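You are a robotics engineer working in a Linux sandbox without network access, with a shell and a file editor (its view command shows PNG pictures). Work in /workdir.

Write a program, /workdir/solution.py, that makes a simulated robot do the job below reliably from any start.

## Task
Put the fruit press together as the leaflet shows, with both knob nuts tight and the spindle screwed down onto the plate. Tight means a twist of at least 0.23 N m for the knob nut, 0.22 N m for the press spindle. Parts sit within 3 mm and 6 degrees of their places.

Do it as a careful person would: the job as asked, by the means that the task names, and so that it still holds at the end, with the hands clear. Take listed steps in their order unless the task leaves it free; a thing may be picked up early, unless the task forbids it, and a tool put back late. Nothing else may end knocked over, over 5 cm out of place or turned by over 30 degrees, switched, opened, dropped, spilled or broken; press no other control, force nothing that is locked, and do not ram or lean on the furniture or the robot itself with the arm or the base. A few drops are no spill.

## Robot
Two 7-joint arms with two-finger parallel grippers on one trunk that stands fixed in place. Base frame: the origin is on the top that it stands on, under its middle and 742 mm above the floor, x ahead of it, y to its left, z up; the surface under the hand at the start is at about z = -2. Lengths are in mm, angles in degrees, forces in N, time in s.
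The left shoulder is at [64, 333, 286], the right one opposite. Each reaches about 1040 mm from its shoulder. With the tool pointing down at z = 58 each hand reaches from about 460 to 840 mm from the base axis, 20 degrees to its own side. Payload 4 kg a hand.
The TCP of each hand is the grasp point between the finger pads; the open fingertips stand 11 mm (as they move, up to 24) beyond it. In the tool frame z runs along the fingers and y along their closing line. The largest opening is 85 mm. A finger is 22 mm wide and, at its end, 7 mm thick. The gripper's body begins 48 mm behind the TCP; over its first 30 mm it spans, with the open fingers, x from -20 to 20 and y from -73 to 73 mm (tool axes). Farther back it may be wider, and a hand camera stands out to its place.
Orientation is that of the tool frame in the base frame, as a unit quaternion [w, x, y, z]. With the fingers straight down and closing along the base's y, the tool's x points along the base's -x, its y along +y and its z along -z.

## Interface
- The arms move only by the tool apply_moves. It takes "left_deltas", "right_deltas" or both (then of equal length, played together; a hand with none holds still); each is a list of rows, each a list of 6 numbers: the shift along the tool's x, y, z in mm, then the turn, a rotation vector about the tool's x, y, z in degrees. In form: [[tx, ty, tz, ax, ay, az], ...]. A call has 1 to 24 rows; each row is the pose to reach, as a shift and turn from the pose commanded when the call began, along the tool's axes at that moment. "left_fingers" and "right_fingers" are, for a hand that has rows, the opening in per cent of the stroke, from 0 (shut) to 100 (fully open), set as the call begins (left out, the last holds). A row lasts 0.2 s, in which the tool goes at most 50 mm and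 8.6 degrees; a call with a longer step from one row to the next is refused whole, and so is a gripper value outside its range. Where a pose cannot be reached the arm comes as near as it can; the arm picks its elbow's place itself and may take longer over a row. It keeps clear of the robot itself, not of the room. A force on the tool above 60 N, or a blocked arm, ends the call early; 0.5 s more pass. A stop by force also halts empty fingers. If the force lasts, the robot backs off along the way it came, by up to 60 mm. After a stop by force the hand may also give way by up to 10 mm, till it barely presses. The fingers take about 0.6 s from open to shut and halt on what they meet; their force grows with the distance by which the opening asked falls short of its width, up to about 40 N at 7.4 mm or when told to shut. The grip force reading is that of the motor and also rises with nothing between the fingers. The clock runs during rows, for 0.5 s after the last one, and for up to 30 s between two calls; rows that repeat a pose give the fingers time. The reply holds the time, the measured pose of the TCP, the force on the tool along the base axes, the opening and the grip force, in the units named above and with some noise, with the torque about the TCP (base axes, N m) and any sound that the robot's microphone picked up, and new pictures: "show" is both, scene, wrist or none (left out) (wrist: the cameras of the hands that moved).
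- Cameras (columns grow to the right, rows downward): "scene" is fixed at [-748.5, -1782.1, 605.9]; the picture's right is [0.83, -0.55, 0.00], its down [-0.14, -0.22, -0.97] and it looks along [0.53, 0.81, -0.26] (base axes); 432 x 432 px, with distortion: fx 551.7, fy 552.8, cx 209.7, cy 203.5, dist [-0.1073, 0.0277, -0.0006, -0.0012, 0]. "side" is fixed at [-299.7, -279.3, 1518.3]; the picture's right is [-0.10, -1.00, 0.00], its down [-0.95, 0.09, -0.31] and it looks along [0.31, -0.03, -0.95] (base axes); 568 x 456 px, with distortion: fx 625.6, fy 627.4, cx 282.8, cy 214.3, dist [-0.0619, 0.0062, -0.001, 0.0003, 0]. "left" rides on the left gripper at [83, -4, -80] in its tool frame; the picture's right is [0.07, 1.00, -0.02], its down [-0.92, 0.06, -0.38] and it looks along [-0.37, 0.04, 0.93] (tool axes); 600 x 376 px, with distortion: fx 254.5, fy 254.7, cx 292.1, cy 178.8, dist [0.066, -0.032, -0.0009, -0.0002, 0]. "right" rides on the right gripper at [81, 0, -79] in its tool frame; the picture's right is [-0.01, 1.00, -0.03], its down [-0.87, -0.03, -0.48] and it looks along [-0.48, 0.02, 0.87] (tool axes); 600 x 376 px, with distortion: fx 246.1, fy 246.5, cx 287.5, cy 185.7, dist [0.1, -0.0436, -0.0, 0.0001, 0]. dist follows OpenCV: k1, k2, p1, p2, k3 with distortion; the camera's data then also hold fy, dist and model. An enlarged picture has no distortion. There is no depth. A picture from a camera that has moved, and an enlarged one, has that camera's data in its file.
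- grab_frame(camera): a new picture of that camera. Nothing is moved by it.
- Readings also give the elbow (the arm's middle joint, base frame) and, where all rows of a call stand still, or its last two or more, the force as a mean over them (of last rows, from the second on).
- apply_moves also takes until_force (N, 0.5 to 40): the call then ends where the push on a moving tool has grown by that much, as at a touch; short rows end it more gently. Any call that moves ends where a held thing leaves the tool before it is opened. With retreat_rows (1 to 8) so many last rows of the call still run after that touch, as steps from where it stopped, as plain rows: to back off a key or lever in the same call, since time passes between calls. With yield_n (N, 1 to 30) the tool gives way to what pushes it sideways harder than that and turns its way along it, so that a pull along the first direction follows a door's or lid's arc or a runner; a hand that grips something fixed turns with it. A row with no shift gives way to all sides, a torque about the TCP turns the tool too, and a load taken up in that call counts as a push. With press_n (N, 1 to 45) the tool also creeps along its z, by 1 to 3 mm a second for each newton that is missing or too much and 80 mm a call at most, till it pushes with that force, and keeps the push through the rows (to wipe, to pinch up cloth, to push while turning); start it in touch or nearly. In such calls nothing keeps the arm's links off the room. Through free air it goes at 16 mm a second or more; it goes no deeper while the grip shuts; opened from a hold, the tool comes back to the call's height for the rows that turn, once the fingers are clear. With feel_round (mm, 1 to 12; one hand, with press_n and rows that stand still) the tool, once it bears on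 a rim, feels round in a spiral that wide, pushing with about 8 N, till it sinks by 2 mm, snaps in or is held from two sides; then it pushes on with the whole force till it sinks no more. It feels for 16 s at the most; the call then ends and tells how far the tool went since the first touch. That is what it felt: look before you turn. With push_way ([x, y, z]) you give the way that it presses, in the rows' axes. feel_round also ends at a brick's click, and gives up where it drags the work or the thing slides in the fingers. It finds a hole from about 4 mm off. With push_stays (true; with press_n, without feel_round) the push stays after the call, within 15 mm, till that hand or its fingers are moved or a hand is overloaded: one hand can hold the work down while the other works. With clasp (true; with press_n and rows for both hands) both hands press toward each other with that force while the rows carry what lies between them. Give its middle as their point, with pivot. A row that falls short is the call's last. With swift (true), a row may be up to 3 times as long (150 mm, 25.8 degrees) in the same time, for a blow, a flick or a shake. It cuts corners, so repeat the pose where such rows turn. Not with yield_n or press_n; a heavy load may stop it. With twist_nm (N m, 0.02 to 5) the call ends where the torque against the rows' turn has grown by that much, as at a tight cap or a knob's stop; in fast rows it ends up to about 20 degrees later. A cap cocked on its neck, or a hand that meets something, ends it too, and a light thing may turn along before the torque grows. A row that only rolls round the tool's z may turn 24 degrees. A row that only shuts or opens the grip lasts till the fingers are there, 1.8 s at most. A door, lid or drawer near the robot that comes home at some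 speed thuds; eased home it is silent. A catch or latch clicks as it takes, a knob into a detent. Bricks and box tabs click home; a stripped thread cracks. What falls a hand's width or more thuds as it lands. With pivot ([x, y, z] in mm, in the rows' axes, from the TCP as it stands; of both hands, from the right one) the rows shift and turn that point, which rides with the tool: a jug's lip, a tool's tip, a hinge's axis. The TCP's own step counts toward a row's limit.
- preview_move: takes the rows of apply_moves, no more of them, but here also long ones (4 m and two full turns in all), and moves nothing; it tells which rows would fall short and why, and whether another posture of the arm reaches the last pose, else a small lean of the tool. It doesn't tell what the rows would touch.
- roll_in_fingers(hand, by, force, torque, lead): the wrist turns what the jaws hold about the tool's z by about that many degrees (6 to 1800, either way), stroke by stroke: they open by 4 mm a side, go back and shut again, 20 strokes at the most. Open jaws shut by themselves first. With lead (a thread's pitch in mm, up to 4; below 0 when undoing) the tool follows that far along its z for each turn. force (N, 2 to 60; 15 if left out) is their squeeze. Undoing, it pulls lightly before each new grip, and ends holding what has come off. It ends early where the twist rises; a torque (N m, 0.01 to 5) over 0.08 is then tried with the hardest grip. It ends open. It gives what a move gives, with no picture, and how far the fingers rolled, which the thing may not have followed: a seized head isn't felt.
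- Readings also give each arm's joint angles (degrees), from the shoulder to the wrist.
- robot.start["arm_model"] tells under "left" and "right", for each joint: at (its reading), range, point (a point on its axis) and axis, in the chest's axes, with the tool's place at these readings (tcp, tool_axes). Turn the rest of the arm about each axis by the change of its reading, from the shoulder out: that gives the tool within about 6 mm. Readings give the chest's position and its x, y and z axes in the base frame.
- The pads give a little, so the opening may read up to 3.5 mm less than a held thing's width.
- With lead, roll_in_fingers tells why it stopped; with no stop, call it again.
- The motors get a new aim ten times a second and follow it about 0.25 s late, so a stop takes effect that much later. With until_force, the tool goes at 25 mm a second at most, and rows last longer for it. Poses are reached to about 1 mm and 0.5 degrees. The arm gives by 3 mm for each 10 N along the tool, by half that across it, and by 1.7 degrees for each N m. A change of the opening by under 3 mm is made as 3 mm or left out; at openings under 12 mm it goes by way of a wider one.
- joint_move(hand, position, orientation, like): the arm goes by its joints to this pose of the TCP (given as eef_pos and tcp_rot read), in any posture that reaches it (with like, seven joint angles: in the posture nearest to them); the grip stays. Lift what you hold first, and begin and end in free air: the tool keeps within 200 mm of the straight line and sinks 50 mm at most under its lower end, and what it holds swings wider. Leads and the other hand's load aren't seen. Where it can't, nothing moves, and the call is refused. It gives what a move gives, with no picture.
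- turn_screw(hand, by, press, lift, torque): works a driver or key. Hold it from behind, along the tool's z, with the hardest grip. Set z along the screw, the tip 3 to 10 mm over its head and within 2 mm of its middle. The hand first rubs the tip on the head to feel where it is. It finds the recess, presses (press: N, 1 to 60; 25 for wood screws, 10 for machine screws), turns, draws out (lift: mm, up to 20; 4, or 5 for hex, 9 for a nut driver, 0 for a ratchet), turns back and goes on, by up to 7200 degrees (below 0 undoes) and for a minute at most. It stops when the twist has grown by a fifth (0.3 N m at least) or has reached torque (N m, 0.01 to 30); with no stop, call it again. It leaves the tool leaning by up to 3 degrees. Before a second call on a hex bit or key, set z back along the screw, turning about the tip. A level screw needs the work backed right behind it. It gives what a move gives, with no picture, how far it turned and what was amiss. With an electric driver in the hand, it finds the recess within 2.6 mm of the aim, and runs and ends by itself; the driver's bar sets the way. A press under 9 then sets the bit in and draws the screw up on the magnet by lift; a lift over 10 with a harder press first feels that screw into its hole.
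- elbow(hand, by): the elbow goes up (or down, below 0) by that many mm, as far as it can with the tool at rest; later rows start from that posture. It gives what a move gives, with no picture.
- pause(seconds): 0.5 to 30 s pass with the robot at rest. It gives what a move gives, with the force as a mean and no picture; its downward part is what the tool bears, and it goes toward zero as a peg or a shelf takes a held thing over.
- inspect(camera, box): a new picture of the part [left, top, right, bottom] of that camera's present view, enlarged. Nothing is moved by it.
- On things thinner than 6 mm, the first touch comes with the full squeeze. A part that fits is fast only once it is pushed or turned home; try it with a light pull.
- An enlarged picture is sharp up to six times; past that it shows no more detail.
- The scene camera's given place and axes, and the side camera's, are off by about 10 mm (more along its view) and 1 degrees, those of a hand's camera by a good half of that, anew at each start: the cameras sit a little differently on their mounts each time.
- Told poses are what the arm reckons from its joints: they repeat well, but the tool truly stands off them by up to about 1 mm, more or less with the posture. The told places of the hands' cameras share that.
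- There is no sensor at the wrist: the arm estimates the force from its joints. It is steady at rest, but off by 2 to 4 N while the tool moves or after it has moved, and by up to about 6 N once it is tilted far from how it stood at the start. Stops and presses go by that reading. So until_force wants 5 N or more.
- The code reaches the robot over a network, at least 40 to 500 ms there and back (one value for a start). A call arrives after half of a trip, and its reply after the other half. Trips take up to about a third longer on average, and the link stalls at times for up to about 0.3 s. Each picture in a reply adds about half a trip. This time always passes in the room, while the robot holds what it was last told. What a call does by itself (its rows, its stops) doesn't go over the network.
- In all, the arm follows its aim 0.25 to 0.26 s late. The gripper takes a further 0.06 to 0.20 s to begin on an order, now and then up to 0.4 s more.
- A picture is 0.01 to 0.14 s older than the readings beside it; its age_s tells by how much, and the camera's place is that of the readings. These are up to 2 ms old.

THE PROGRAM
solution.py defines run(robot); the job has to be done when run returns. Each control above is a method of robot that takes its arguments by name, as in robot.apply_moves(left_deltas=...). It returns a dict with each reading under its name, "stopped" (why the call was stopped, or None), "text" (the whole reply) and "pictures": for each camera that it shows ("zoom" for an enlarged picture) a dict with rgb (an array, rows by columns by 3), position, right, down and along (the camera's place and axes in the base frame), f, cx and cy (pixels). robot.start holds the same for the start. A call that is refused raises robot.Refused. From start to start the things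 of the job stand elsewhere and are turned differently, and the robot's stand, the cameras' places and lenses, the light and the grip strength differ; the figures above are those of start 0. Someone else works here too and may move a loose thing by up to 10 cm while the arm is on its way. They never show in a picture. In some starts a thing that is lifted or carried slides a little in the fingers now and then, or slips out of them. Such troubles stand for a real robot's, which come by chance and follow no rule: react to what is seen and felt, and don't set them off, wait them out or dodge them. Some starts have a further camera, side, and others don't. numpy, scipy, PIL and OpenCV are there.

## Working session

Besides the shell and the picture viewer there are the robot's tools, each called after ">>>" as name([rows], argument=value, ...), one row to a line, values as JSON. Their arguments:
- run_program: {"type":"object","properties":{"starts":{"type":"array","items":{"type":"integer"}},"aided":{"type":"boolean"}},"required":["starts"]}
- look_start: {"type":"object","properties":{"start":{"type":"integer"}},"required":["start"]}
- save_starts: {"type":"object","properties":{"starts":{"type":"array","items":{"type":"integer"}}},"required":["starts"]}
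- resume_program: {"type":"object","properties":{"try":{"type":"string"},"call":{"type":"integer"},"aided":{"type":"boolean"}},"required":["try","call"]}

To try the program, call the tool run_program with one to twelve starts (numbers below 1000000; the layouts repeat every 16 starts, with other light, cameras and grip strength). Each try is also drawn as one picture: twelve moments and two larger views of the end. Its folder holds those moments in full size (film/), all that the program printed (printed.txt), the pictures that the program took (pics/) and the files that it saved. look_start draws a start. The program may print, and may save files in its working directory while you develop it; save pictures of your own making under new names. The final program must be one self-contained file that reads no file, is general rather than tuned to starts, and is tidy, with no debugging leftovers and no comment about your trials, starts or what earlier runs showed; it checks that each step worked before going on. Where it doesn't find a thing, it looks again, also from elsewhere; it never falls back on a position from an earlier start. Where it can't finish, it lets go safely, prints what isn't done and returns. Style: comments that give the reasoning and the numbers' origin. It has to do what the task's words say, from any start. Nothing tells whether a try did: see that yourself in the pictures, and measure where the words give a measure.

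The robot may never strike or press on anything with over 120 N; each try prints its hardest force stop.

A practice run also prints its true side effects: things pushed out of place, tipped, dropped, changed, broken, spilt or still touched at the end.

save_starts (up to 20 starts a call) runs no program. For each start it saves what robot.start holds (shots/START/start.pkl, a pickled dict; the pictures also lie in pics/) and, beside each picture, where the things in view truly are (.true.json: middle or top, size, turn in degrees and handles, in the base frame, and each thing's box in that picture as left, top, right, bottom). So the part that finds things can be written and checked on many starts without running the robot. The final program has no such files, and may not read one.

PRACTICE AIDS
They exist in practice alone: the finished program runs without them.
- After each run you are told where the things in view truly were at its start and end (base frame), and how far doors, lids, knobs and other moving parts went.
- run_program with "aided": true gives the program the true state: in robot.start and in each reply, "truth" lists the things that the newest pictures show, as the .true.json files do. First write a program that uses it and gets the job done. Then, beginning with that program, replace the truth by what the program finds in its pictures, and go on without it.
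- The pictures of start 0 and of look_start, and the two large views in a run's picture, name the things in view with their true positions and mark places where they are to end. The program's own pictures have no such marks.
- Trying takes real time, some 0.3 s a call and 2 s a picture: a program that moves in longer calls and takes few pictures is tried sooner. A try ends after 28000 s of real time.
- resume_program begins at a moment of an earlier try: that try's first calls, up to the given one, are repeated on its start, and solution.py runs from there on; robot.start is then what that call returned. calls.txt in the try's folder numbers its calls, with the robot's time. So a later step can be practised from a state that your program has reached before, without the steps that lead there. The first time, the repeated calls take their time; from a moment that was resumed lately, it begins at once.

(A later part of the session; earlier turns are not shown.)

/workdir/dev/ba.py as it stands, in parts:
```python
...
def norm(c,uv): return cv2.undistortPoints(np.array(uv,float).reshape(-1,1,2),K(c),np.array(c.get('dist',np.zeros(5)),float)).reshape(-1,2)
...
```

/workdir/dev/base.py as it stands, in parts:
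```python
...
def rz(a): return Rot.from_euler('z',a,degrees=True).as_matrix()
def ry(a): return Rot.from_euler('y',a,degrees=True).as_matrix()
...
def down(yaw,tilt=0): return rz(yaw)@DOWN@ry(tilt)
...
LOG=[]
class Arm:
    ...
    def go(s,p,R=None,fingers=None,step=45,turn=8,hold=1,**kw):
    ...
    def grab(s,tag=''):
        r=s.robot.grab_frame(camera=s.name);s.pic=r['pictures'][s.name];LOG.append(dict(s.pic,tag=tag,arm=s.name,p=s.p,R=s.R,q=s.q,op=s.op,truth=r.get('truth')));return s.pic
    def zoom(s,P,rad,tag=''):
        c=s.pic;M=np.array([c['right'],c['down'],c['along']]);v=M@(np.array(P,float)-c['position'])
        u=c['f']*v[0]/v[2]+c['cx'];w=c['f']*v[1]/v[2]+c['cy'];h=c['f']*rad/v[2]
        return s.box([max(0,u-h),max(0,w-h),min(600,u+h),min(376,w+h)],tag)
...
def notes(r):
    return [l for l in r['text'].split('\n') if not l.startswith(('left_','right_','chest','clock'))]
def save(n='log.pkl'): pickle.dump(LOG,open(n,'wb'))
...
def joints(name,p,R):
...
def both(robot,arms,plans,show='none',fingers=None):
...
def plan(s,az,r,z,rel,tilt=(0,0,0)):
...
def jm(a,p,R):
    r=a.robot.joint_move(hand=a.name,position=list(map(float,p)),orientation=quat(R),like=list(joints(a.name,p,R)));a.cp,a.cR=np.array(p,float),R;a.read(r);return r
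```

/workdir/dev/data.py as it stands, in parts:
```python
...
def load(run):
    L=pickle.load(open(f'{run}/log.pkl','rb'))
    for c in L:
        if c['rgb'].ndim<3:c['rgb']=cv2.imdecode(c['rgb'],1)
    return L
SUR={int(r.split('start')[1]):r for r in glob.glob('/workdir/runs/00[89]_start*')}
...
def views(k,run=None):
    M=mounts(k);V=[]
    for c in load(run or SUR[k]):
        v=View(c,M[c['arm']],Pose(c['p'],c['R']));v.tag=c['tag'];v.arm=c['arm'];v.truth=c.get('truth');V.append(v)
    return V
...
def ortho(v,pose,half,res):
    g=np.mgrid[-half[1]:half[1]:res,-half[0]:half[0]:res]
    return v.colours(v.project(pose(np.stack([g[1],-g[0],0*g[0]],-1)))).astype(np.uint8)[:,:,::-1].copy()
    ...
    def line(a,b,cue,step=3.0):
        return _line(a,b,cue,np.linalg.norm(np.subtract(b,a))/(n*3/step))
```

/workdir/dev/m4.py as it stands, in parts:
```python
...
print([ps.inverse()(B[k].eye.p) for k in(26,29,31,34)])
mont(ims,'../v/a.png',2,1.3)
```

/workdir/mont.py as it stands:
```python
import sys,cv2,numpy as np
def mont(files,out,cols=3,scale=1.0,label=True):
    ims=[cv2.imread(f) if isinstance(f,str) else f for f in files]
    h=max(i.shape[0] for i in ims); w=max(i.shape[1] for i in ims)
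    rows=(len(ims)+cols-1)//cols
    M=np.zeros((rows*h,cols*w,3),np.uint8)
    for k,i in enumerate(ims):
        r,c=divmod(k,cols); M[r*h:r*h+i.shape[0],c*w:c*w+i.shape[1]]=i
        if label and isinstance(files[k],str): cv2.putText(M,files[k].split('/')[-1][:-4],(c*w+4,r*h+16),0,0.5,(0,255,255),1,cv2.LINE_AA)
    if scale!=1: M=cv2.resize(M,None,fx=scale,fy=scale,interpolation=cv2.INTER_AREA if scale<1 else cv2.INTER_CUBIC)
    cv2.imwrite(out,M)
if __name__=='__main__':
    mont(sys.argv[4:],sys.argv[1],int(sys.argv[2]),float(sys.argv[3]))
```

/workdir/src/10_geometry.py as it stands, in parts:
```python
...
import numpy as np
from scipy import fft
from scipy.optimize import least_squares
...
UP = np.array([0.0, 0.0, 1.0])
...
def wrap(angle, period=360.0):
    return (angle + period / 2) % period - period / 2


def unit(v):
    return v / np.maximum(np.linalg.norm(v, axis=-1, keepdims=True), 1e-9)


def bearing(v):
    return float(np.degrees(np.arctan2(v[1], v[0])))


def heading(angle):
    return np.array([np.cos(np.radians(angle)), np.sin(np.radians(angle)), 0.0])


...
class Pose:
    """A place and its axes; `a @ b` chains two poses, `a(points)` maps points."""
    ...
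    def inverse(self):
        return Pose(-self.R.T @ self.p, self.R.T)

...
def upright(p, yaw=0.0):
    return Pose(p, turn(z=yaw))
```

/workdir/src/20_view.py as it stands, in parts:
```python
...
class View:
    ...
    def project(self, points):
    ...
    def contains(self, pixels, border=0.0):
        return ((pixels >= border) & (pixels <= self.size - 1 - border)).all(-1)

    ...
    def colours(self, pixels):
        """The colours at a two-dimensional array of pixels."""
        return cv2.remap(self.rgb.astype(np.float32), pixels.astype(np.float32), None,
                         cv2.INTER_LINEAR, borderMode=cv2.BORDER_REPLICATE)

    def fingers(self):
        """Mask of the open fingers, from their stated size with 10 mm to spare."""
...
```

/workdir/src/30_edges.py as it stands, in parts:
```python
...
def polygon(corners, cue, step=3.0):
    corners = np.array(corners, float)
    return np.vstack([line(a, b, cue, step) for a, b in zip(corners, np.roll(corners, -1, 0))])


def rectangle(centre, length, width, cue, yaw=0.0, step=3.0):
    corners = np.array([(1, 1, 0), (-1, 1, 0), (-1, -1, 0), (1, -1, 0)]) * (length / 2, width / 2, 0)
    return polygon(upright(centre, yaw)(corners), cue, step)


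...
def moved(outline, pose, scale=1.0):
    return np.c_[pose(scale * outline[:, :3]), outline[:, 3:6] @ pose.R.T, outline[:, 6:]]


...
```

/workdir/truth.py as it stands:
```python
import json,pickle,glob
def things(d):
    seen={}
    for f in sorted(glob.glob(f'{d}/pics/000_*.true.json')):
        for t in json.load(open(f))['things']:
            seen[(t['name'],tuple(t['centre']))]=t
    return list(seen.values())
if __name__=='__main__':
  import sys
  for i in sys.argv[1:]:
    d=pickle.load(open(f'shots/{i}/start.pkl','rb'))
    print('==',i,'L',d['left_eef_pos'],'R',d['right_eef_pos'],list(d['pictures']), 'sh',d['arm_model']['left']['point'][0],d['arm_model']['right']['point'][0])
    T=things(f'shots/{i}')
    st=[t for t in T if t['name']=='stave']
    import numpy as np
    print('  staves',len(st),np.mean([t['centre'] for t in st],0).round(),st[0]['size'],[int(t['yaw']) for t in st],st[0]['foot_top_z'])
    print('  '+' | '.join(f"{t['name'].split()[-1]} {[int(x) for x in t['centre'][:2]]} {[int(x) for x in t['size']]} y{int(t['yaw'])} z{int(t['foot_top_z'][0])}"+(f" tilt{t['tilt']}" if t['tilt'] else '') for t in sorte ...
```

View /workdir/v/a.png

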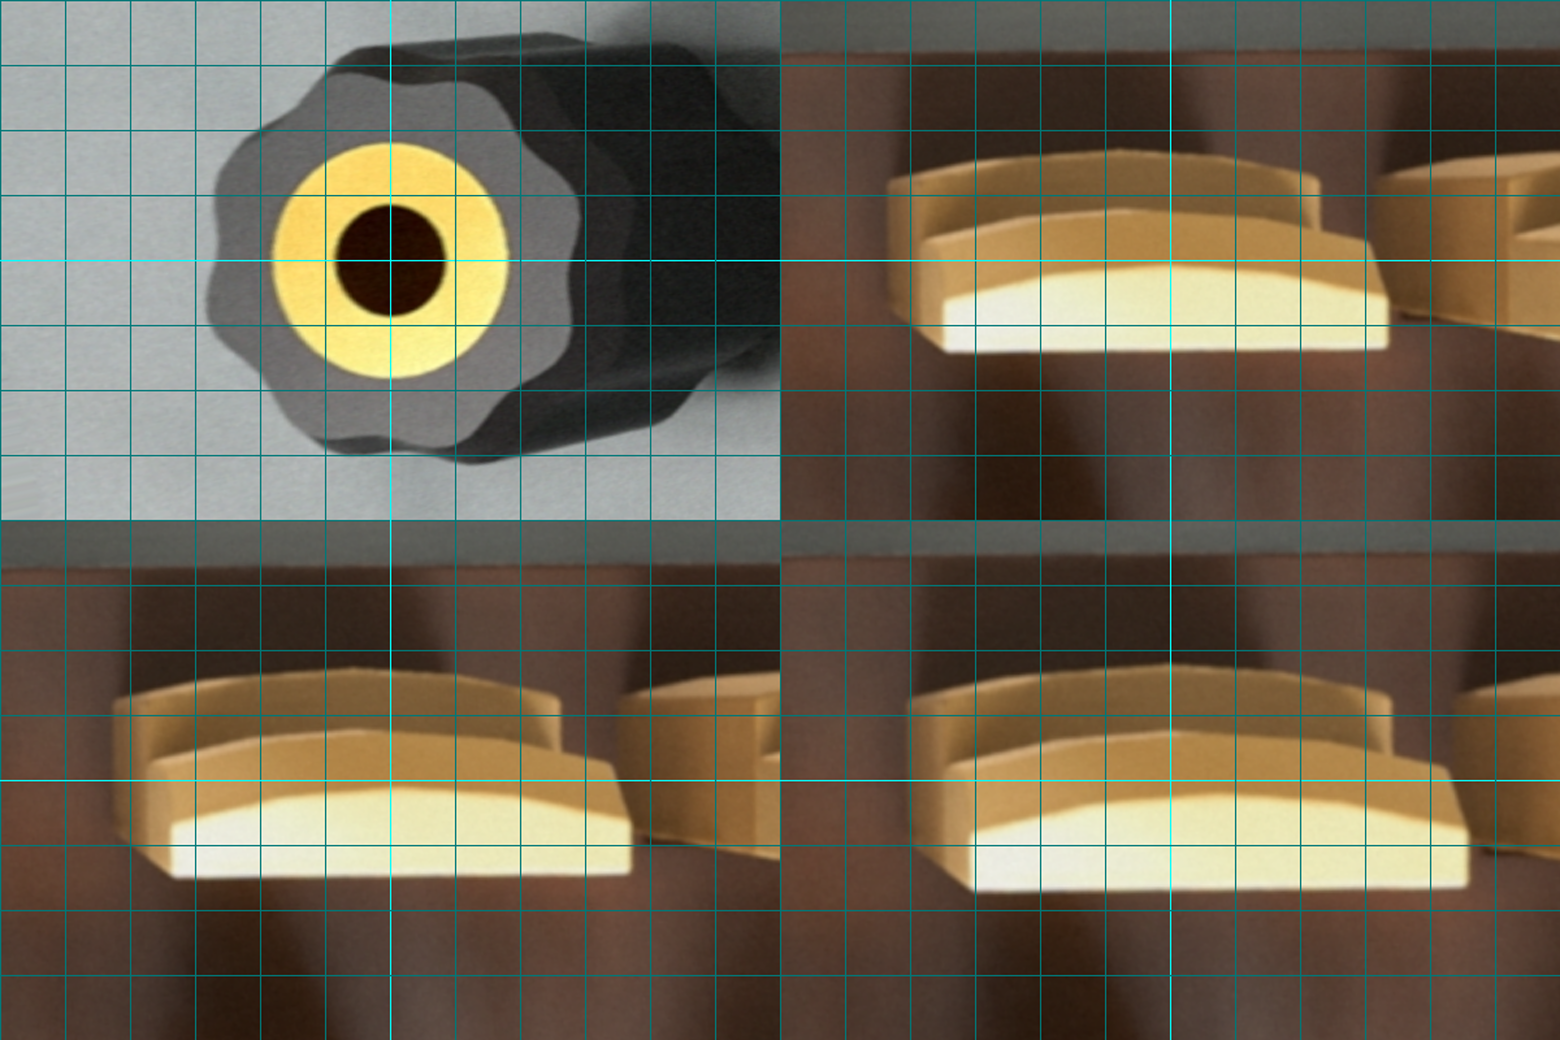

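```bash
cd /workdir
cat > src/40_search.py <<'E'
# ------------------------------------------------------------------------------ searching

class Chart:
    """Several views laid onto level planes. Edges that lie in a plane add up there, while
    those above or below it fall on a different cell in each view and fade."""

    CELL = 2.0  # mm; about one pixel of a camera half a metre up

    def __init__(self, views, low, high):
        self.low = np.array(low[:2], float)
        self.size = tuple(fft.next_fast_len(int(n)) for n in (np.array(high[:2]) - self.low) / self.CELL)
        self.sheets, self.layers = [], {}
        for view in views:
            lens = np.array([[view.f[0], 0, view.centre[0]], [0, view.f[1], view.centre[1]], [0, 0, 1]])
            columns, rows = np.meshgrid(*map(np.arange, view.size))
            rays = unit(np.dstack([columns, rows, np.ones_like(rows)]) @ np.linalg.inv(lens).T)
            clear = cv2.erode(cv2.undistort(1 - view.fingers(), lens, view.dist), np.ones((7, 7)), borderValue=0)
            # A view counts by its pixels per square millimetre of the plane.
            weight = clear * np.maximum(-rays @ view.eye.R[2], 0) ** 3 * (view.f[0] / view.eye.p[2]) ** 2
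            rgb = cv2.undistort(view.rgb, lens, view.dist).astype(np.float32)
            self.sheets.append((lens @ view.eye.R.T, view.eye.p, rgb, weight.astype(np.float32)))

    def steps(self, z, cue):
        """For each view, its steps in the plane z (complex, at most 1 long) and their weight."""
        for camera, eye, rgb, weight in self.sheets:
            plane = camera @ np.c_[self.CELL * np.eye(3)[:, :2], np.r_[self.low, z] - eye]
            shade, weight = (cv2.warpPerspective(sheet, plane, self.size, flags=cv2.INTER_LINEAR | cv2.WARP_INVERSE_MAP)
                             for sheet in (rgb @ np.float32(cue), weight))
            step = cv2.Sobel(shade, -1, 1, 0, scale=0.25) + 1j * cv2.Sobel(shade, -1, 0, 1, scale=0.25)
            yield step / (np.abs(step) + 12), weight  # 12 grey levels count half

    def layer(self, z, cue):
        """The spectrum of all views' mean step."""
        if (z, cue) not in self.layers:
            total, weights = 0, 0.05
            for step, weight in self.steps(z, cue):
                total, weights = total + step * weight, weights + weight
            self.layers[z, cue] = fft.fft2(gaussian_filter(total / weights, 1.0))
        return self.layers[z, cue]

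    def seek(self, outline, foot, scale, yaws, count=1):
        """The `count` best places of an upright outline, as (score, pose), best first."""
        outline = outline[outline[:, 6:].any(1)]
        kinds, kind = np.unique(outline[:, [2, 6, 7, 8]], axis=0, return_inverse=True)
        best, best_yaw = np.full(self.size[::-1], -1.0), np.zeros(self.size[::-1])
        for yaw in yaws:
            turned, spectrum = moved(outline, upright((0, 0, 0), yaw), scale), 0
            for number, (z, *cue) in enumerate(kinds):
                samples = turned[kind.ravel() == number]
                stamp = np.zeros(best.shape, np.complex64)
                column, row = np.round(samples[:, :2] / self.CELL).astype(int).T
                np.add.at(stamp, (row, column), 1j * (samples[:, 3] + 1j * samples[:, 4]))
                spectrum = spectrum + self.layer(foot + scale * z, tuple(cue)) * fft.fft2(stamp).conj()
            score = fft.ifft2(spectrum).real / len(outline)
            best_yaw[score > best] = yaw
            best = np.maximum(best, score)
        found = []
        for _ in range(count):
            _, score, _, cell = cv2.minMaxLoc(best)
            found.append((score, upright(np.r_[self.low + self.CELL * np.array(cell), foot], best_yaw[cell[::-1]])))
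            cv2.circle(best, cell, 15, -1, -1)
        return found


E
sed -i 's/^from scipy import fft$/from scipy import fft\nfrom scipy.ndimage import gaussian_filter/' src/10_geometry.py
cat > dev/d1.py <<'E'
from data import *
from truth import things
O=np.zeros(3)
def stave_top():return polygon([(-4.5,-17,118),(-.5,-17,118),(1.4,-8.5,118),(2,0,118),(1.4,8.5,118),(-.5,17,118),(-4.5,17,118)],WARM)
SEATS=[upright((g*27.7,y,4),90-90*g) for g in(-1,1) for y in(-75,-25,25,75)]
T=dict(
ring=(np.vstack([arc(23*UP,74,BRIGHT,count=60),arc(23*UP,41,DARK,0,140,15),arc(23*UP,41,DARK,180,140,15),rectangle((85,0,23),22,22,-WARM,step=1.5)]+[rectangle(52*heading(a)+23*UP,10,25.3,DARK,a,5) for a in range(0,360,45)]+[line((8,-35,23),(8,35,23),BRIGHT),line((-8,35,23),(-8,-35,23),BRIGHT)]),np.arange(0,360,6)),
press=(np.vstack([rectangle((7,0,22),193,250,WARM,step=6),arc(46*UP,79.8,-WARM,count=80),line((-80,8,30),(-105,8,30),-WARM),line((-105,-8,30),(-80,-8,30),-WARM)]+[arc((7+h*81,g*108.7,22),5.5,-WARM,count=8) for h in(-1,1) for g in(-1,1)]+[arc((0,g*103.4,z),r,RED,count=12) for g in(-1,1) for z,r in((30,14),(167,8))]),np.arange(0,360,3)),
beam=(np.vstack([rectangle(24*UP,244,36,RED,step=5),arc(32*UP,14,YELLOW,count=20)]),np.arange(0,180,3)),
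hoop=(np.vstack([arc(z*UP,r,c,count=60) for z in(0,22) for r,c in((62.5,DARK),(59,BRIGHT))]),[0]),
plate=(np.vstack([arc(14*UP,44,WARM,count=50),arc(103*UP,13,YELLOW,count=30)]),[0]),
nut=(np.vstack([arc(14*UP,16.5,DARK,count=30),arc(18*UP,9,WARM,count=30)]),[0]),
spindle=(np.vstack([rectangle((g*34,0,86),42,16,YELLOW) for g in(-1,1)]+[arc(96*UP,12,-WARM,count=30)]),np.arange(0,180,6)),
stave=(np.vstack([rectangle(22*UP,100,210,DARK,step=5)]+[moved(stave_top(),p) for p in SEATS]),np.arange(0,180,3)))
if __name__=='__main__':
 R={}
 for k in map(int,sys.argv[1:]):
    V=views(k);t0=time.time();C=Chart(V,(-160,-950),(760,950))
    disc=np.vstack([arc(O,74,BRIGHT,count=80),arc(O,41,DARK,count=50)])
    sc,p,s=max((C.seek(disc,z,s,[0])[0]+(s,) for z in np.arange(9,34,4.) for s in np.arange(.88,1.09,.025)),key=lambda a:a[0])
    TT=things(f'../shots/{k}');print('==',k,round(sc,2),p.p[2]-23*s,round(s,3),'true',[(t['foot_top_z'][0],round(t['size'][0]/244,3)) for t in TT if 'beam' in t['name']],round(time.time()-t0))
    z=p.p[2]-23*s;R[k]=dict(z=z,s=s)
    for n,(o,yaws) in T.items():
        F=C.seek(o,z,s,yaws,3);tr=np.array([t['centre'][:2] for t in TT if t['name'].endswith(n)]);R[k][n]=[np.r_[f[1].p,f[1].yaw] for f in F]
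        if n=='stave':tr=tr.mean(0)[None]
        print(n,' '.join(f"{a:.2f}({np.linalg.norm(tr-b.p[:2],axis=1).min():.0f})" if len(tr) else f"{a:.2f}({b.p[0]:.0f},{b.p[1]:.0f},{b.yaw:.0f})" for a,b in F),end=' | ')
    print(round(time.time()-t0));pickle.dump(R[k],open(f'det{k}.pkl','wb'))
E
cd dev && (OMP_NUM_THREADS=1 python3 d1.py 0 1 2 3 4 5 6 > /tmp/a.txt 2>&1 & OMP_NUM_THREADS=1 python3 d1.py 7 8 9 11 12 13 14 > /tmp/b.txt 2>&1; wait); cat /tmp/a.txt /tmp/b.txt
```

```text
== 0 0.63 -4.390000000000001 0.93 true [(-2.0, 0.926)] 5
ring 0.65(11) 0.18(44) 0.15(38) | press 0.48(278,-290,-3) 0.16(292,-262,177) 0.14(290,-318,177) | beam 0.61(1) 0.38(31) 0.38(31) | hoop 0.22(2) 0.11(452) 0.06(728) | plate 0.63(1) 0.19(1032) 0.19(343) | nut 0.61(1) 0.57(1) 0.32(379) | spindle 0.35(2) 0.19(316) 0.17(373) | stave 0.26(1) 0.20(47) 0.19(46) | 15
== 1 0.7 -6.115000000000002 1.005 true [(-2.0, 0.996)] 5
ring 0.72(10) 0.18(100) 0.18(75) | press 0.51(394,222,-12) 0.16(390,192,-9) 0.16(400,252,-9) | beam 0.60(1) 0.39(30) 0.38(34) | hoop 0.13(2) 0.04(272) 0.04(985) | plate 0.59(2) 0.24(1051) 0.20(856) | nut 0.58(0) 0.55(0) 0.35(132) | spindle 0.31(3) 0.24(298) 0.22(222) | stave 0.37(0) 0.26(52) 0.24(51) | 16
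== 2 0.71 -0.9650000000000034 0.955 true [(-1.0, 0.955)] 5
ring 0.69(11) 0.17(51) 0.17(31) | press 0.49(386,214,-9) 0.20(550,-334,30) 0.15(382,184,-9) | beam 0.55(2) 0.37(30) 0.37(32) | hoop 0.19(5) 0.07(676) 0.05(316) | plate 0.48(4) 0.22(1081) 0.20(1002) | nut 0.58(4) 0.53(2) 0.33(161) | spindle 0.31(2) 0.25(247) 0.24(315) | stave 0.33(1) 0.24(47) 0.23(47) | 16
== 3 0.67 -5.540000000000003 0.98 true [(-3.0, 0.98)] 5
ring 0.67(12) 0.17(28) 0.17(32) | press 0.51(344,284,-3) 0.19(564,-234,33) 0.17(356,256,177) | beam 0.62(2) 0.38(32) 0.38(33) | hoop 0.22(1) 0.06(644) 0.06(229) | plate 0.52(3) 0.22(998) 0.20(1025) | nut 0.52(1) 0.51(3) 0.34(96) | spindle 0.30(4) 0.25(306) 0.21(261) | stave 0.38(1) 0.27(47) 0.27(51) | 16
== 4 0.63 -0.9650000000000034 0.955 true [(-1.0, 0.955)] 5
ring 0.64(11) 0.19(44) 0.17(51) | press 0.50(328,-260,36) 0.16(324,-230,-147) 0.15(324,-290,-54) | beam 0.52(1) 0.33(35) 0.31(34) | hoop 0.21(1) 0.08(448) 0.07(426) | plate 0.56(2) 0.23(477) 0.22(632) | nut 0.61(1) 0.47(1) 0.32(298) | spindle 0.38(2) 0.18(68) 0.15(323) | stave 0.28(1) 0.18(47) 0.18(46) | 14
== 5 0.72 -8.965000000000003 0.955 true [(-8.0, 0.959)] 4
ring 0.72(11) 0.19(29) 0.19(42) | press 0.55(372,-122,12) 0.17(380,-152,12) 0.15(366,-92,12) | beam 0.68(1) 0.47(34) 0.46(30) | hoop 0.19(1) 0.12(484) 0.07(355) | plate 0.63(1) 0.20(361) 0.20(656) | nut 0.52(2) 0.49(2) 0.36(121) | spindle 0.42(1) 0.18(65) 0.17(380) | stave 0.27(1) 0.23(49) 0.21(48) | 14
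== 6 0.7 -8.39 0.93 true [(-10.0, 0.947)] 5
ring 0.68(10) 0.17(29) 0.17(50) | press 0.46(320,328,3) 0.15(638,-240,81) 0.14(332,356,-177) | beam 0.49(2) 0.32(33) 0.32(388) | hoop 0.19(1) 0.07(261) 0.07(635) | plate 0.50(1) 0.28(480) 0.27(434) | nut 0.56(1) 0.54(2) 0.29(116) | spindle 0.27(5) 0.23(1400) 0.22(1427) | stave 0.33(1) 0.23(47) 0.23(46) | 13
== 7 0.69 -4.965000000000003 0.955 true [(-2.0, 0.947)] 5
ring 0.67(12) 0.18(30) 0.17(47) | press 0.53(382,-156,9) 0.16(388,-186,9) 0.15(230,-26,111) | beam 0.64(0) 0.43(34) 0.42(30) | hoop 0.13(3) 0.07(1065) 0.06(938) | plate 0.60(2) 0.24(720) 0.21(693) | nut 0.55(2) 0.53(2) 0.34(335) | spindle 0.44(1) 0.21(438) 0.21(482) | stave 0.26(2) 0.19(45) 0.18(50) | 15
== 8 0.64 -8.39 0.93 true [(-8.0, 0.922)] 5
ring 0.65(10) 0.17(40) 0.17(48) | press 0.52(356,-158,9) 0.16(360,-188,9) 0.14(352,-128,9) | beam 0.58(0) 0.37(35) 0.36(33) | hoop 0.17(6) 0.08(702) 0.08(1118) | plate 0.60(1) 0.27(922) 0.20(867) | nut 0.64(1) 0.60(0) 0.36(307) | spindle 0.43(1) 0.24(338) 0.22(254) | stave 0.36(1) 0.26(45) 0.24(47) | 16
== 9 0.72 -9.540000000000003 0.98 true [(-9.0, 0.975)] 5
ring 0.72(11) 0.19(73) 0.18(40) | press 0.54(362,-186,0) 0.16(282,22,-177) 0.15(376,-214,180) | beam 0.70(0) 0.47(30) 0.46(32) | hoop 0.19(3) 0.10(1130) 0.07(714) | plate 0.58(1) 0.21(561) 0.20(588) | nut 0.56(1) 0.47(1) 0.37(118) | spindle 0.42(1) 0.21(825) 0.19(898) | stave 0.32(1) 0.24(49) 0.23(49) | 16
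== 11 0.7 -8.39 0.93 true [(-6.0, 0.926)] 5
ring 0.71(12) 0.19(41) 0.18(38) | press 0.54(362,-58,9) 0.16(358,-28,9) 0.14(204,138,-168) | beam 0.65(1) 0.44(31) 0.43(33) | hoop 0.19(1) 0.07(707) 0.06(371) | plate 0.64(0) 0.21(330) 0.21(672) | nut 0.56(1) 0.48(1) 0.36(252) | spindle 0.35(4) 0.19(369) 0.17(335) | stave 0.32(1) 0.24(46) 0.23(48) | 16
== 12 0.71 -4.965000000000003 0.955 true [(-2.0, 0.959)] 5
ring 0.69(11) 0.20(30) 0.19(51) | press 0.52(370,-190,36) 0.15(364,-160,-144) 0.14(174,-176,-141) | beam 0.52(1) 0.33(33) 0.32(31) | hoop 0.13(4) 0.12(1162) 0.08(730) | plate 0.58(0) 0.19(335) 0.19(340) | nut 0.50(1) 0.47(1) 0.28(412) | spindle 0.41(3) 0.19(65) 0.16(67) | stave 0.33(2) 0.21(50) 0.21(47) | 14
== 13 0.68 -4.965000000000003 0.955 true [(-3.0, 0.943)] 4
ring 0.68(11) 0.19(42) 0.17(37) | press 0.48(422,200,-39) 0.18(286,-384,150) 0.15(402,176,-42) | beam 0.65(1) 0.43(32) 0.42(34) | hoop 0.14(4) 0.05(148) 0.05(231) | plate 0.49(1) 0.25(988) 0.23(978) | nut 0.53(1) 0.45(4) 0.35(94) | spindle 0.32(2) 0.27(450) 0.27(475) | stave 0.31(2) 0.22(47) 0.22(50) | 13
== 14 0.69 -4.390000000000001 0.93 true [(-6.0, 0.926)] 4
ring 0.67(11) 0.18(41) 0.18(70) | press 0.44(364,-196,36) 0.13(192,-110,-147) 0.13(194,-76,-57) | beam 0.58(1) 0.38(32) 0.37(34) | hoop 0.10(1) 0.09(1152) 0.07(717) | plate 0.60(2) 0.20(645) 0.18(635) | nut 0.52(0) 0.52(2) 0.33(266) | spindle 0.46(1) 0.20(64) 0.17(228) | stave 0.33(0) 0.23(50) 0.23(45) | 13
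```

```bash
cd /workdir/dev && cat > d2.py <<'E'
from data import *
from truth import things
for k in range(16):
    TT=things(f'../shots/{k}')
    pr=pickle.load(open(f'det{k}.pkl','rb'))['press'][0] if os.path.exists(f'det{k}.pkl') else np.array([360,-150,0,0])
    g=np.sign(pr[1]);M=np.array([60,330*g]);N=np.array([60,-330*g])
    def f(p):
        p=np.array(p[:2]);return f"{np.linalg.norm(p-M):.0f}/{np.linalg.norm(p-N):.0f}"
    st=np.array([t['centre'][:2] for t in TT if t['name']=='stave']);d=np.linalg.norm(st-M,axis=1)
    print(k,'press',f(pr),'yaw-az',round(wrap(pr[3]-bearing(pr[:2]-M))),' '.join(f"{t['name'].split()[-1]} {f(t['centre'])}" for t in sorted(TT,key=lambda t:t['name']) if t['name'] not in('stave','leaflet')),'staves',d.min().round(),d.max().round(),'az',round(bearing(st.mean(0)-M)),[ (upright(pr[:3],pr[3]).inverse()(t['centre'])[:2].round(),round(wrap(t['yaw']+90-pr[3]))) for t in TT if t['name']=='leaflet'])
E
python3 d2.py; cat > d3.py <<'E'
from data import *
ims=[]
for k in sorted(SUR):
    V=views(k);z=pickle.load(open(f'det{k}.pkl','rb'))['z']
    g=np.mgrid[800:-200:-4.,1000:-1000:-4.];P=np.stack([g[0],g[1],0*g[0]+z+20],-1);best=np.zeros(g[0].shape);im=np.zeros(P.shape)
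    for v in V:
        px=v.project(P);d=P-v.eye.p;w=v.contains(px,3)*(d@v.eye.R[:,2]>0.55*np.linalg.norm(d,axis=-1))*(cv2.remap(v.fingers(),px.astype(np.float32),None,0)==0)/np.linalg.norm(d/500,axis=-1)**12
        im+=v.colours(px)*w[...,None];best+=w
    im=(im/(best[...,None]+1e-12)).astype(np.uint8)[:,:,::-1].copy();cv2.putText(im,str(k),(5,25),0,0.9,(0,255,255),2);ims.append(im)
mont(ims,'../v/a.png',3,1.2)
E
python3 d3.py
```

```text
0 press 222/657 yaw-az -13 beam 270/402 hoop 373/450 nut 555/148 nut 546/249 spindle 320/910 plate 541/342 ring 458/1105 staves 171.0 298.0 az -76 [(array([217.,  62.]), 3)]
1 press 351/645 yaw-az 6 beam 209/816 hoop 539/256 nut 463/1093 nut 413/993 spindle 533/486 plate 495/1027 block 532/487 ring 360/872 staves 213.0 370.0 az -59 []
2 press 346/634 yaw-az 11 beam 175/784 hoop 592/305 nut 415/1050 nut 502/1066 spindle 577/523 plate 553/1070 block 577/523 ring 337/866 staves 239.0 350.0 az -67 []
3 press 288/676 yaw-az 6 beam 269/924 hoop 458/262 nut 472/1120 nut 513/1135 spindle 497/555 plate 465/1043 block 497/555 ring 338/907 staves 184.0 343.0 az -69 []
4 press 277/648 yaw-az 21 beam 141/536 hoop 343/416 nut 331/338 nut 373/287 spindle 481/855 plate 428/256 ring 623/1105 staves 229.0 375.0 az -47 [(array([284.,  -4.]), 10)]
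5 press 375/549 yaw-az -22 beam 392/292 hoop 503/357 nut 631/93 nut 552/213 spindle 632/251 plate 444/811 ring 337/947 staves 123.0 232.0 az -17 [(array([221.,  75.]), 6)]
6 press 260/708 yaw-az 3 beam 199/859 hoop 490/253 nut 338/989 nut 502/1152 spindle 524/1129 plate 432/619 rack 292/423 ring 266/861 staves 215.0 368.0 az -63 []
7 press 366/583 yaw-az -19 beam 303/370 hoop 349/927 nut 536/150 nut 557/174 spindle 394/850 plate 649/266 ring 482/402 staves 119.0 266.0 az -1 [(array([257.,  21.]), 2)]
8 press 342/571 yaw-az -21 beam 361/306 hoop 469/1031 nut 575/187 nut 726/242 spindle 367/850 plate 640/288 ring 468/378 staves 171.0 269.0 az -25 [(array([ 243., -107.]), -16)]
9 press 335/598 yaw-az -25 beam 376/339 hoop 437/1039 nut 508/157 nut 641/170 spindle 656/427 plate 321/778 ring 486/434 staves 129.0 287.0 az -28 [(array([255., -48.]), -5)]
10 press 350/566 yaw-az -31 beam 315/356 hoop 508/1040 nut 563/147 nut 515/146 spindle 646/261 plate 418/777 ring 477/337 staves 125.0 261.0 az -32 [(array([244., 164.]), -1)]
11 press 406/492 yaw-az -33 beam 457/219 hoop 652/368 nut 613/121 nut 735/89 spindle 377/765 plate 734/304 ring 223/820 staves 161.0 256.0 az 30 [(array([ 222., -130.]), -2)]
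12 press 340/605 yaw-az 12 beam 116/558 hoop 556/1095 nut 426/237 nut 433/252 spindle 540/861 plate 497/189 ring 403/377 staves 208.0 363.0 az -34 [(array([314., 116.]), 3)]
13 press 385/642 yaw-az -19 beam 397/923 hoop 524/150 nut 585/1049 nut 632/1143 spindle 366/471 plate 641/1031 block 366/471 ring 552/882 staves 96.0 208.0 az -48 []
14 press 332/608 yaw-az 12 beam 189/487 hoop 580/1102 nut 337/325 nut 496/165 spindle 471/806 plate 512/165 ring 390/369 staves 283.0 421.0 az -24 [(array([288., -24.]), 5)]
15 press 350/566 yaw-az -31 beam 363/329 hoop 481/1011 nut 515/146 nut 579/182 spindle 643/253 plate 386/819 ring 495/367 staves 201.0 292.0 az -18 [(array([247.,   3.]), 16)]
```

View /workdir/v/a.png

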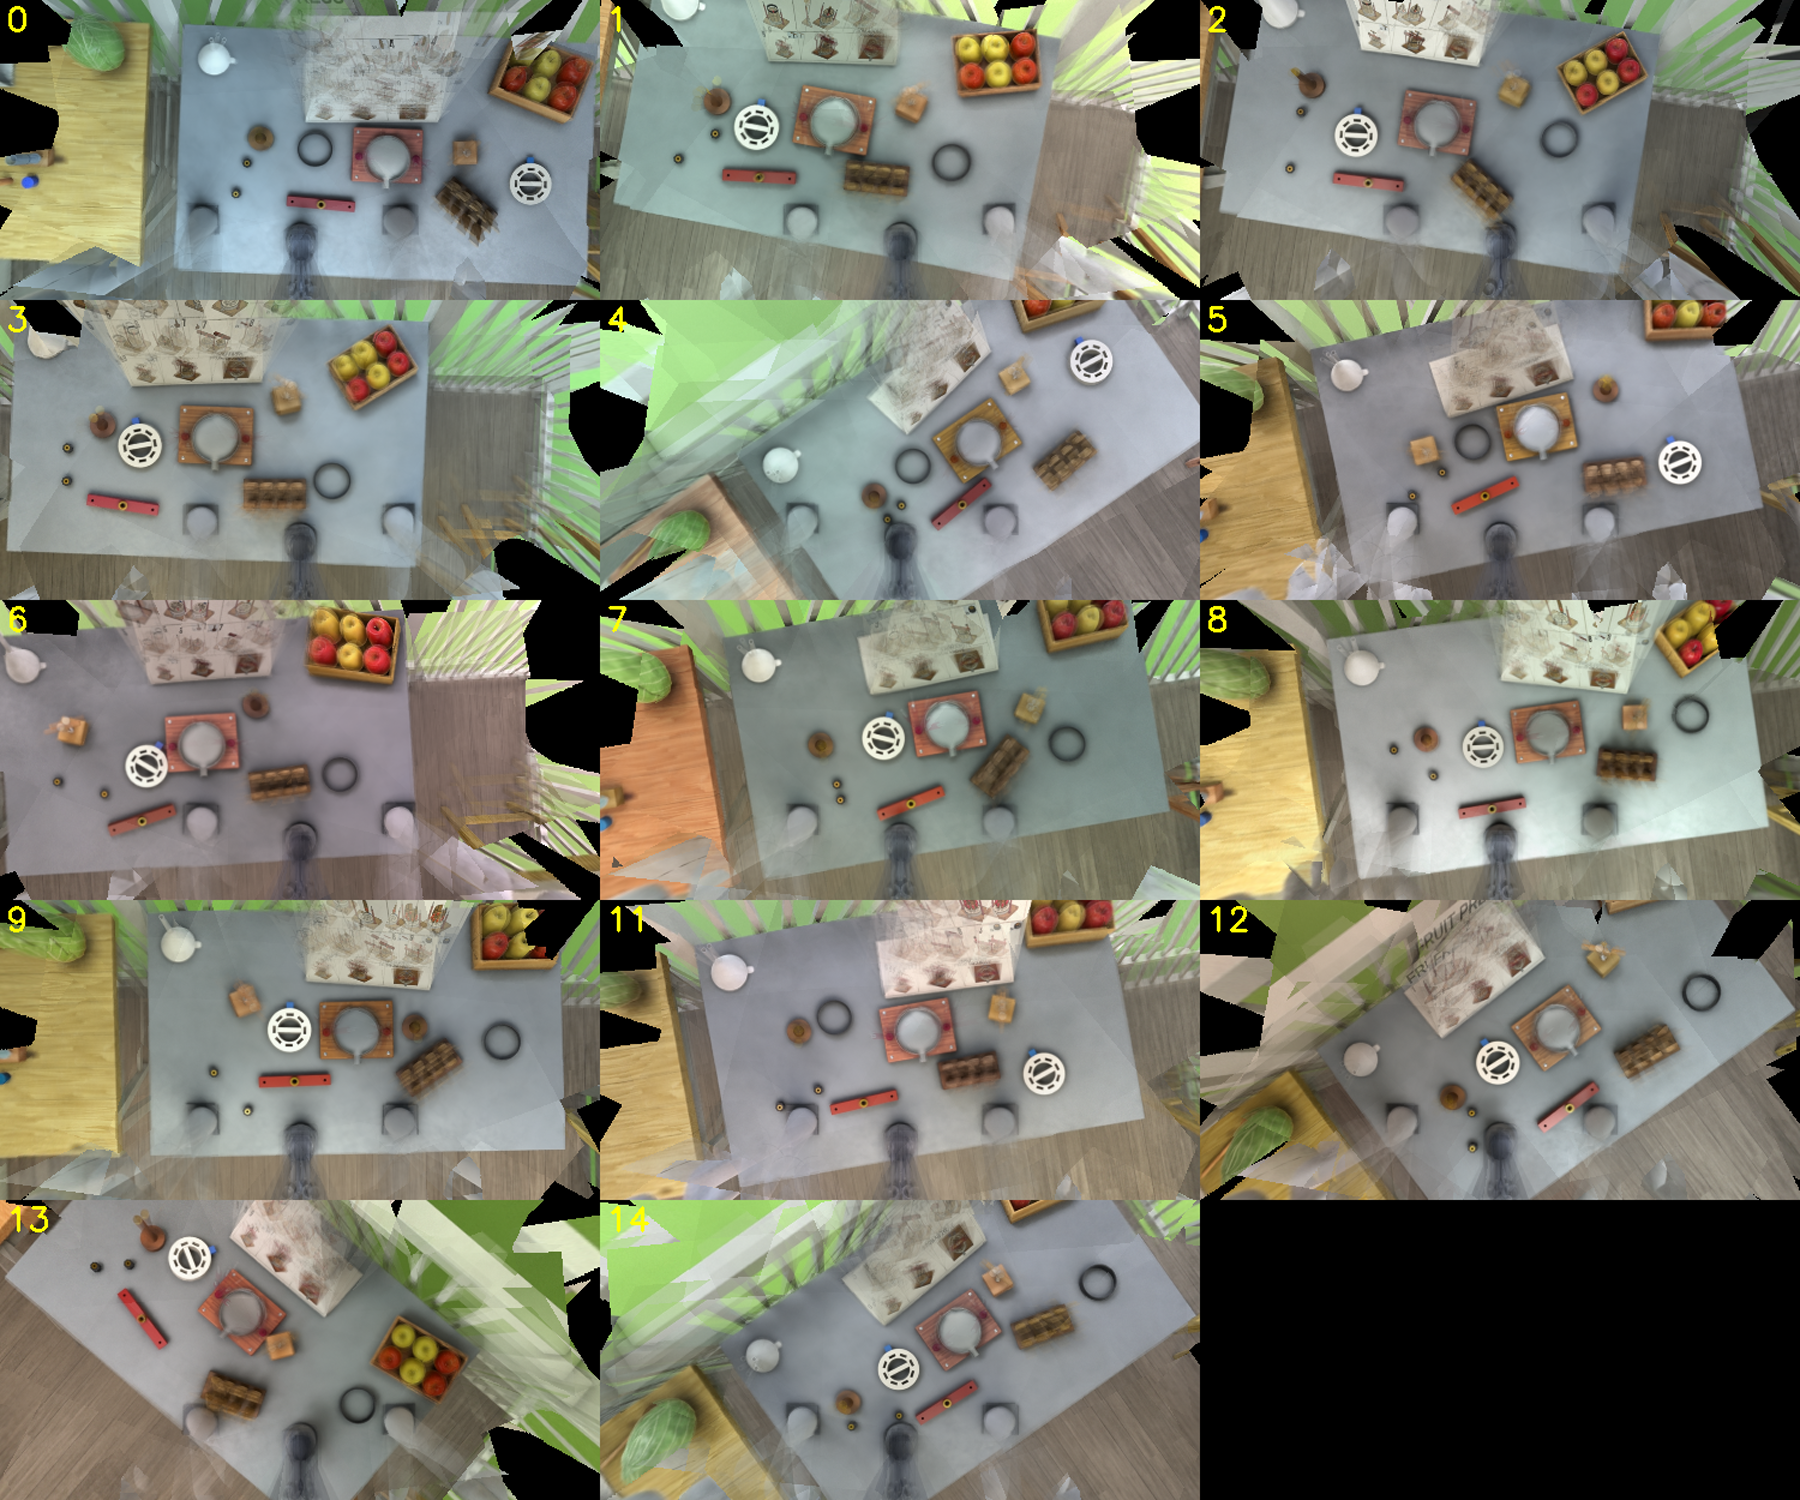

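```bash
cd /workdir && cat > dev/e7.py <<'E'
def run(robot):
    L,R=Arm(robot,'left'),Arm(robot,'right')
    print(robot.start['arm_model']['left'])
    both(robot,[L,R],[[(s.cp+[0,0,max(0,330-s.cp[2])*k/2],s.cR) for k in(1,2)] for s in (L,R)])
    jm(L,np.array([300,170,400.]),down(-90,-45))
    jm(R,np.array([300,-130,340.]),down(220))
    for yaw,f in((220,100),(270,100),(270,20),(180,20),(90,20)):
        R.go(R.cp,down(yaw),fingers=f,turn=20,hold=4)
        L.grab('hand');L.zoom(R.p+[0,0,90],130,'hand')
        for c in LOG[-2:]:c['other']=(R.p,R.R,R.op)
        R.grab('own')
    # candle posture
    for az in (0,):
        Rr=rz(az)@ry(50)@rz(180);p=np.array([60,330,286])+420.8*np.array([0,0,1.])+314.3*(rz(az)@ry(20))[:,2]+309.5*Rr[:,2]
        print(p,joints('left',p,Rr))
        try:
            r=jm(L,np.array([372,330,400.]),down(180));print(r['clock'],L.q)
            r=jm(L,p,Rr);print(r['clock'],L.q,notes(r))
        except robot.Refused as e:print(e)
    for tgt in((-60,500),(60,500)):
        try:
            r=jm(R,*plan(R,tgt[0],tgt[1],400,0)[-1]);print(r['clock'],R.q,notes(r))
        except robot.Refused as e:print(e)
    save()
E
cat dev/base.py dev/e7.py > solution.py
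```

```text
(no output)
```

>>> run_program(starts=[8], aided=true)

```text
start 8: the program ran to its end; ended at 61 s after 27 calls; force stops 0; side effects: none; picture: runs/011_start8/film.png
truly, at the start (base frame, mm): stave ring middle [322.0, 58.0, 3.0], turned -86.0 degrees; stave middle [230.0, -349.0, 51.0], turned 84.0 degrees; stave middle [225.0, -395.0, 51.0], turned 84.0 degrees; stave middle [221.0, -441.0, 51.0], turned 80.0 degrees; stave middle [216.0, -487.0, 51.0], turned 84.0 degrees; stave middle [288.0, -355.0, 51.0], turned -96.0 degrees; stave middle [283.0, -401.0, 51.0], turned -96.0 degrees; stave middle [278.0, -447.0, 51.0], turned -96.0 degrees; stave middle [274.0, -493.0, 51.0], turned -96.0 degrees; iron hoop middle [414.0, -638.0, 3.0], turned -47.0 degrees; pressing plate middle [336.0, 247.0, 40.0], turned -30.0 degrees; cross beam middle [108.0, 28.0, 7.0], turned -80.0 degrees; knob nut middle [214.0, 224.0, 1.0], turned -53.0 degrees; knob nut middle [301.0, 355.0, 1.0], turned -95.0 degrees; press spindle middle [409.0, -445.0, 42.0], turned 148.0 degrees; leaflet middle [613.0, -226.0, 126.0], turned -97.0 degrees
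truly, at the end (base frame, mm): stave ring middle [322.0, 58.0, 3.0], turned -86.0 degrees; stave middle [230.0, -349.0, 51.0], turned 84.0 degrees; stave middle [225.0, -395.0, 51.0], turned 84.0 degrees; stave middle [221.0, -441.0, 51.0], turned 80.0 degrees; stave middle [216.0, -487.0, 51.0], turned 84.0 degrees; stave middle [288.0, -355.0, 51.0], turned -96.0 degrees; stave middle [283.0, -401.0, 51.0], turned -96.0 degrees; stave middle [278.0, -447.0, 51.0], turned -96.0 degrees; stave middle [274.0, -493.0, 51.0], turned -96.0 degrees; iron hoop middle [414.0, -638.0, 3.0], turned -47.0 degrees; pressing plate middle [336.0, 247.0, 40.0], turned -30.0 degrees; cross beam middle [108.0, 28.0, 7.0], turned -80.0 degrees; knob nut middle [214.0, 224.0, 1.0], turned -53.0 degrees; knob nut middle [301.0, 355.0, 1.0], turned -95.0 degrees; press spindle middle [409.0, -445.0, 42.0], turned 148.0 degrees
{'at': [36.81, 48.14, -8.38, 28.8, 6.44, 103.25, 139.11], 'range': [[-175.0, 175.0], [-126.0, 126.0], [-175.0, 175.0], [2.0, 145.0], [-175.0, 175.0], [-117.0, 117.0], [-175.0, 175.0]], 'point': [[60.0, 330.0, -128.3], [63.2, 334.3, 0.0], [192.5, 245.5, 140.4], [313.7, 147.0, 281.5], [462.6, 9.4, 330.1], [540.4, -58.3, 354.4], [540.4, -58.4, 187.0]], 'axis': [[0.0, 0.0, -1.0], [0.5991, 0.8007, 0.0], [0.5963, -0.4462, 0.6673], [0.6706, 0.7339, -0.1086], [0.7351, -0.6378, 0.2298], [0.6552, 0.7555, 0.0007], [0.0009, 0.0001, -1.0]], 'slides': [False, False, False, False, False, False, False], 'tcp': [540.5, -58.4, 44.9], 'tool_axes': [[-1.0, 0.0007, -0.0009], [0.0007, 1.0, 0.0001], [0.0009, 0.0001, -1.0]]}
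[ 404.58768619  330.         1201.08815591] [-0.00000000e+00 -4.45277655e-14  0.00000000e+00  2.00000000e+01
  0.00000000e+00  3.00000000e+01  0.00000000e+00]
42.3 [-3.3, 0.0, -3.1, 89.5, 0.0, 90.7, 0.5]
47.4 [-2.4, 0.3, -1.6, 19.3, -1.2, 30.6, 0.4] []
54.9 [-59.2, 26.8, 2.0, 54.3, -1.0, 98.9, 0.8] []
61.0 [58.4, 26.7, -3.0, 54.7, 1.5, 98.5, -0.9] []
```

```bash
cd /workdir/dev && cat > m5.py <<'E'
from data import *
L=load('../runs/011_start8');V=views(8,'../runs/011_start8')
def grid(im,half,res,step):
    for k in np.arange(-400,400,step):
        x=int((k+half[0])/res);y=int((k+half[1])/res)
        cv2.line(im,(x,0),(x,im.shape[0]),(255,255,0) if k%100==0 else (120,120,0),1);cv2.line(im,(0,y),(im.shape[1],y),(255,255,0) if k%100==0 else (120,120,0),1)
    return im
ims=[]
for i in(0,3,6,9,12):
    p,R,op=L[i]['other'];v=V[i];print(p,op,Pose(p,R).inverse()(V[i+2].eye.p))
    im=ortho(v,Pose(p+[0,0,100],np.array([[1,0,0],[0,0,-1],[0,1,0.]])),(150,140),.5)
    ims.append(grid(((im/255.)**.6*255).astype(np.uint8),(150,140),.5,20))
ims.append(cv2.resize(cv2.imread(sorted(glob.glob('../runs/011_start8/film/*'))[-1]),(600,560)))
mont(ims,'../v/a.png',3,1)
E
python3 m5.py; ls ../runs/011_start8/film
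```

```text
[ 299.8 -129.9  340.2] 85.3 [ 78.59  -8.12 -75.2 ]
[ 300.  -130.2  340. ] 85.3 [ 78.74  -7.43 -75.43]
[ 300.  -130.2  340. ] 17.2 [ 78.74  -7.43 -75.43]
[ 300.  -130.3  339.8] 17.2 [ 78.36  -7.71 -75.34]
[ 299.7 -129.8  339.5] 17.2 [ 78.98  -7.39 -75.31]
00_0s.png
01_13s.png
02_21s.png
03_21s.png
04_26s.png
05_33s.png
06_42s.png
07_47s.png
08_55s.png
09_55s.png
10_61s.png
11_61s.png
```

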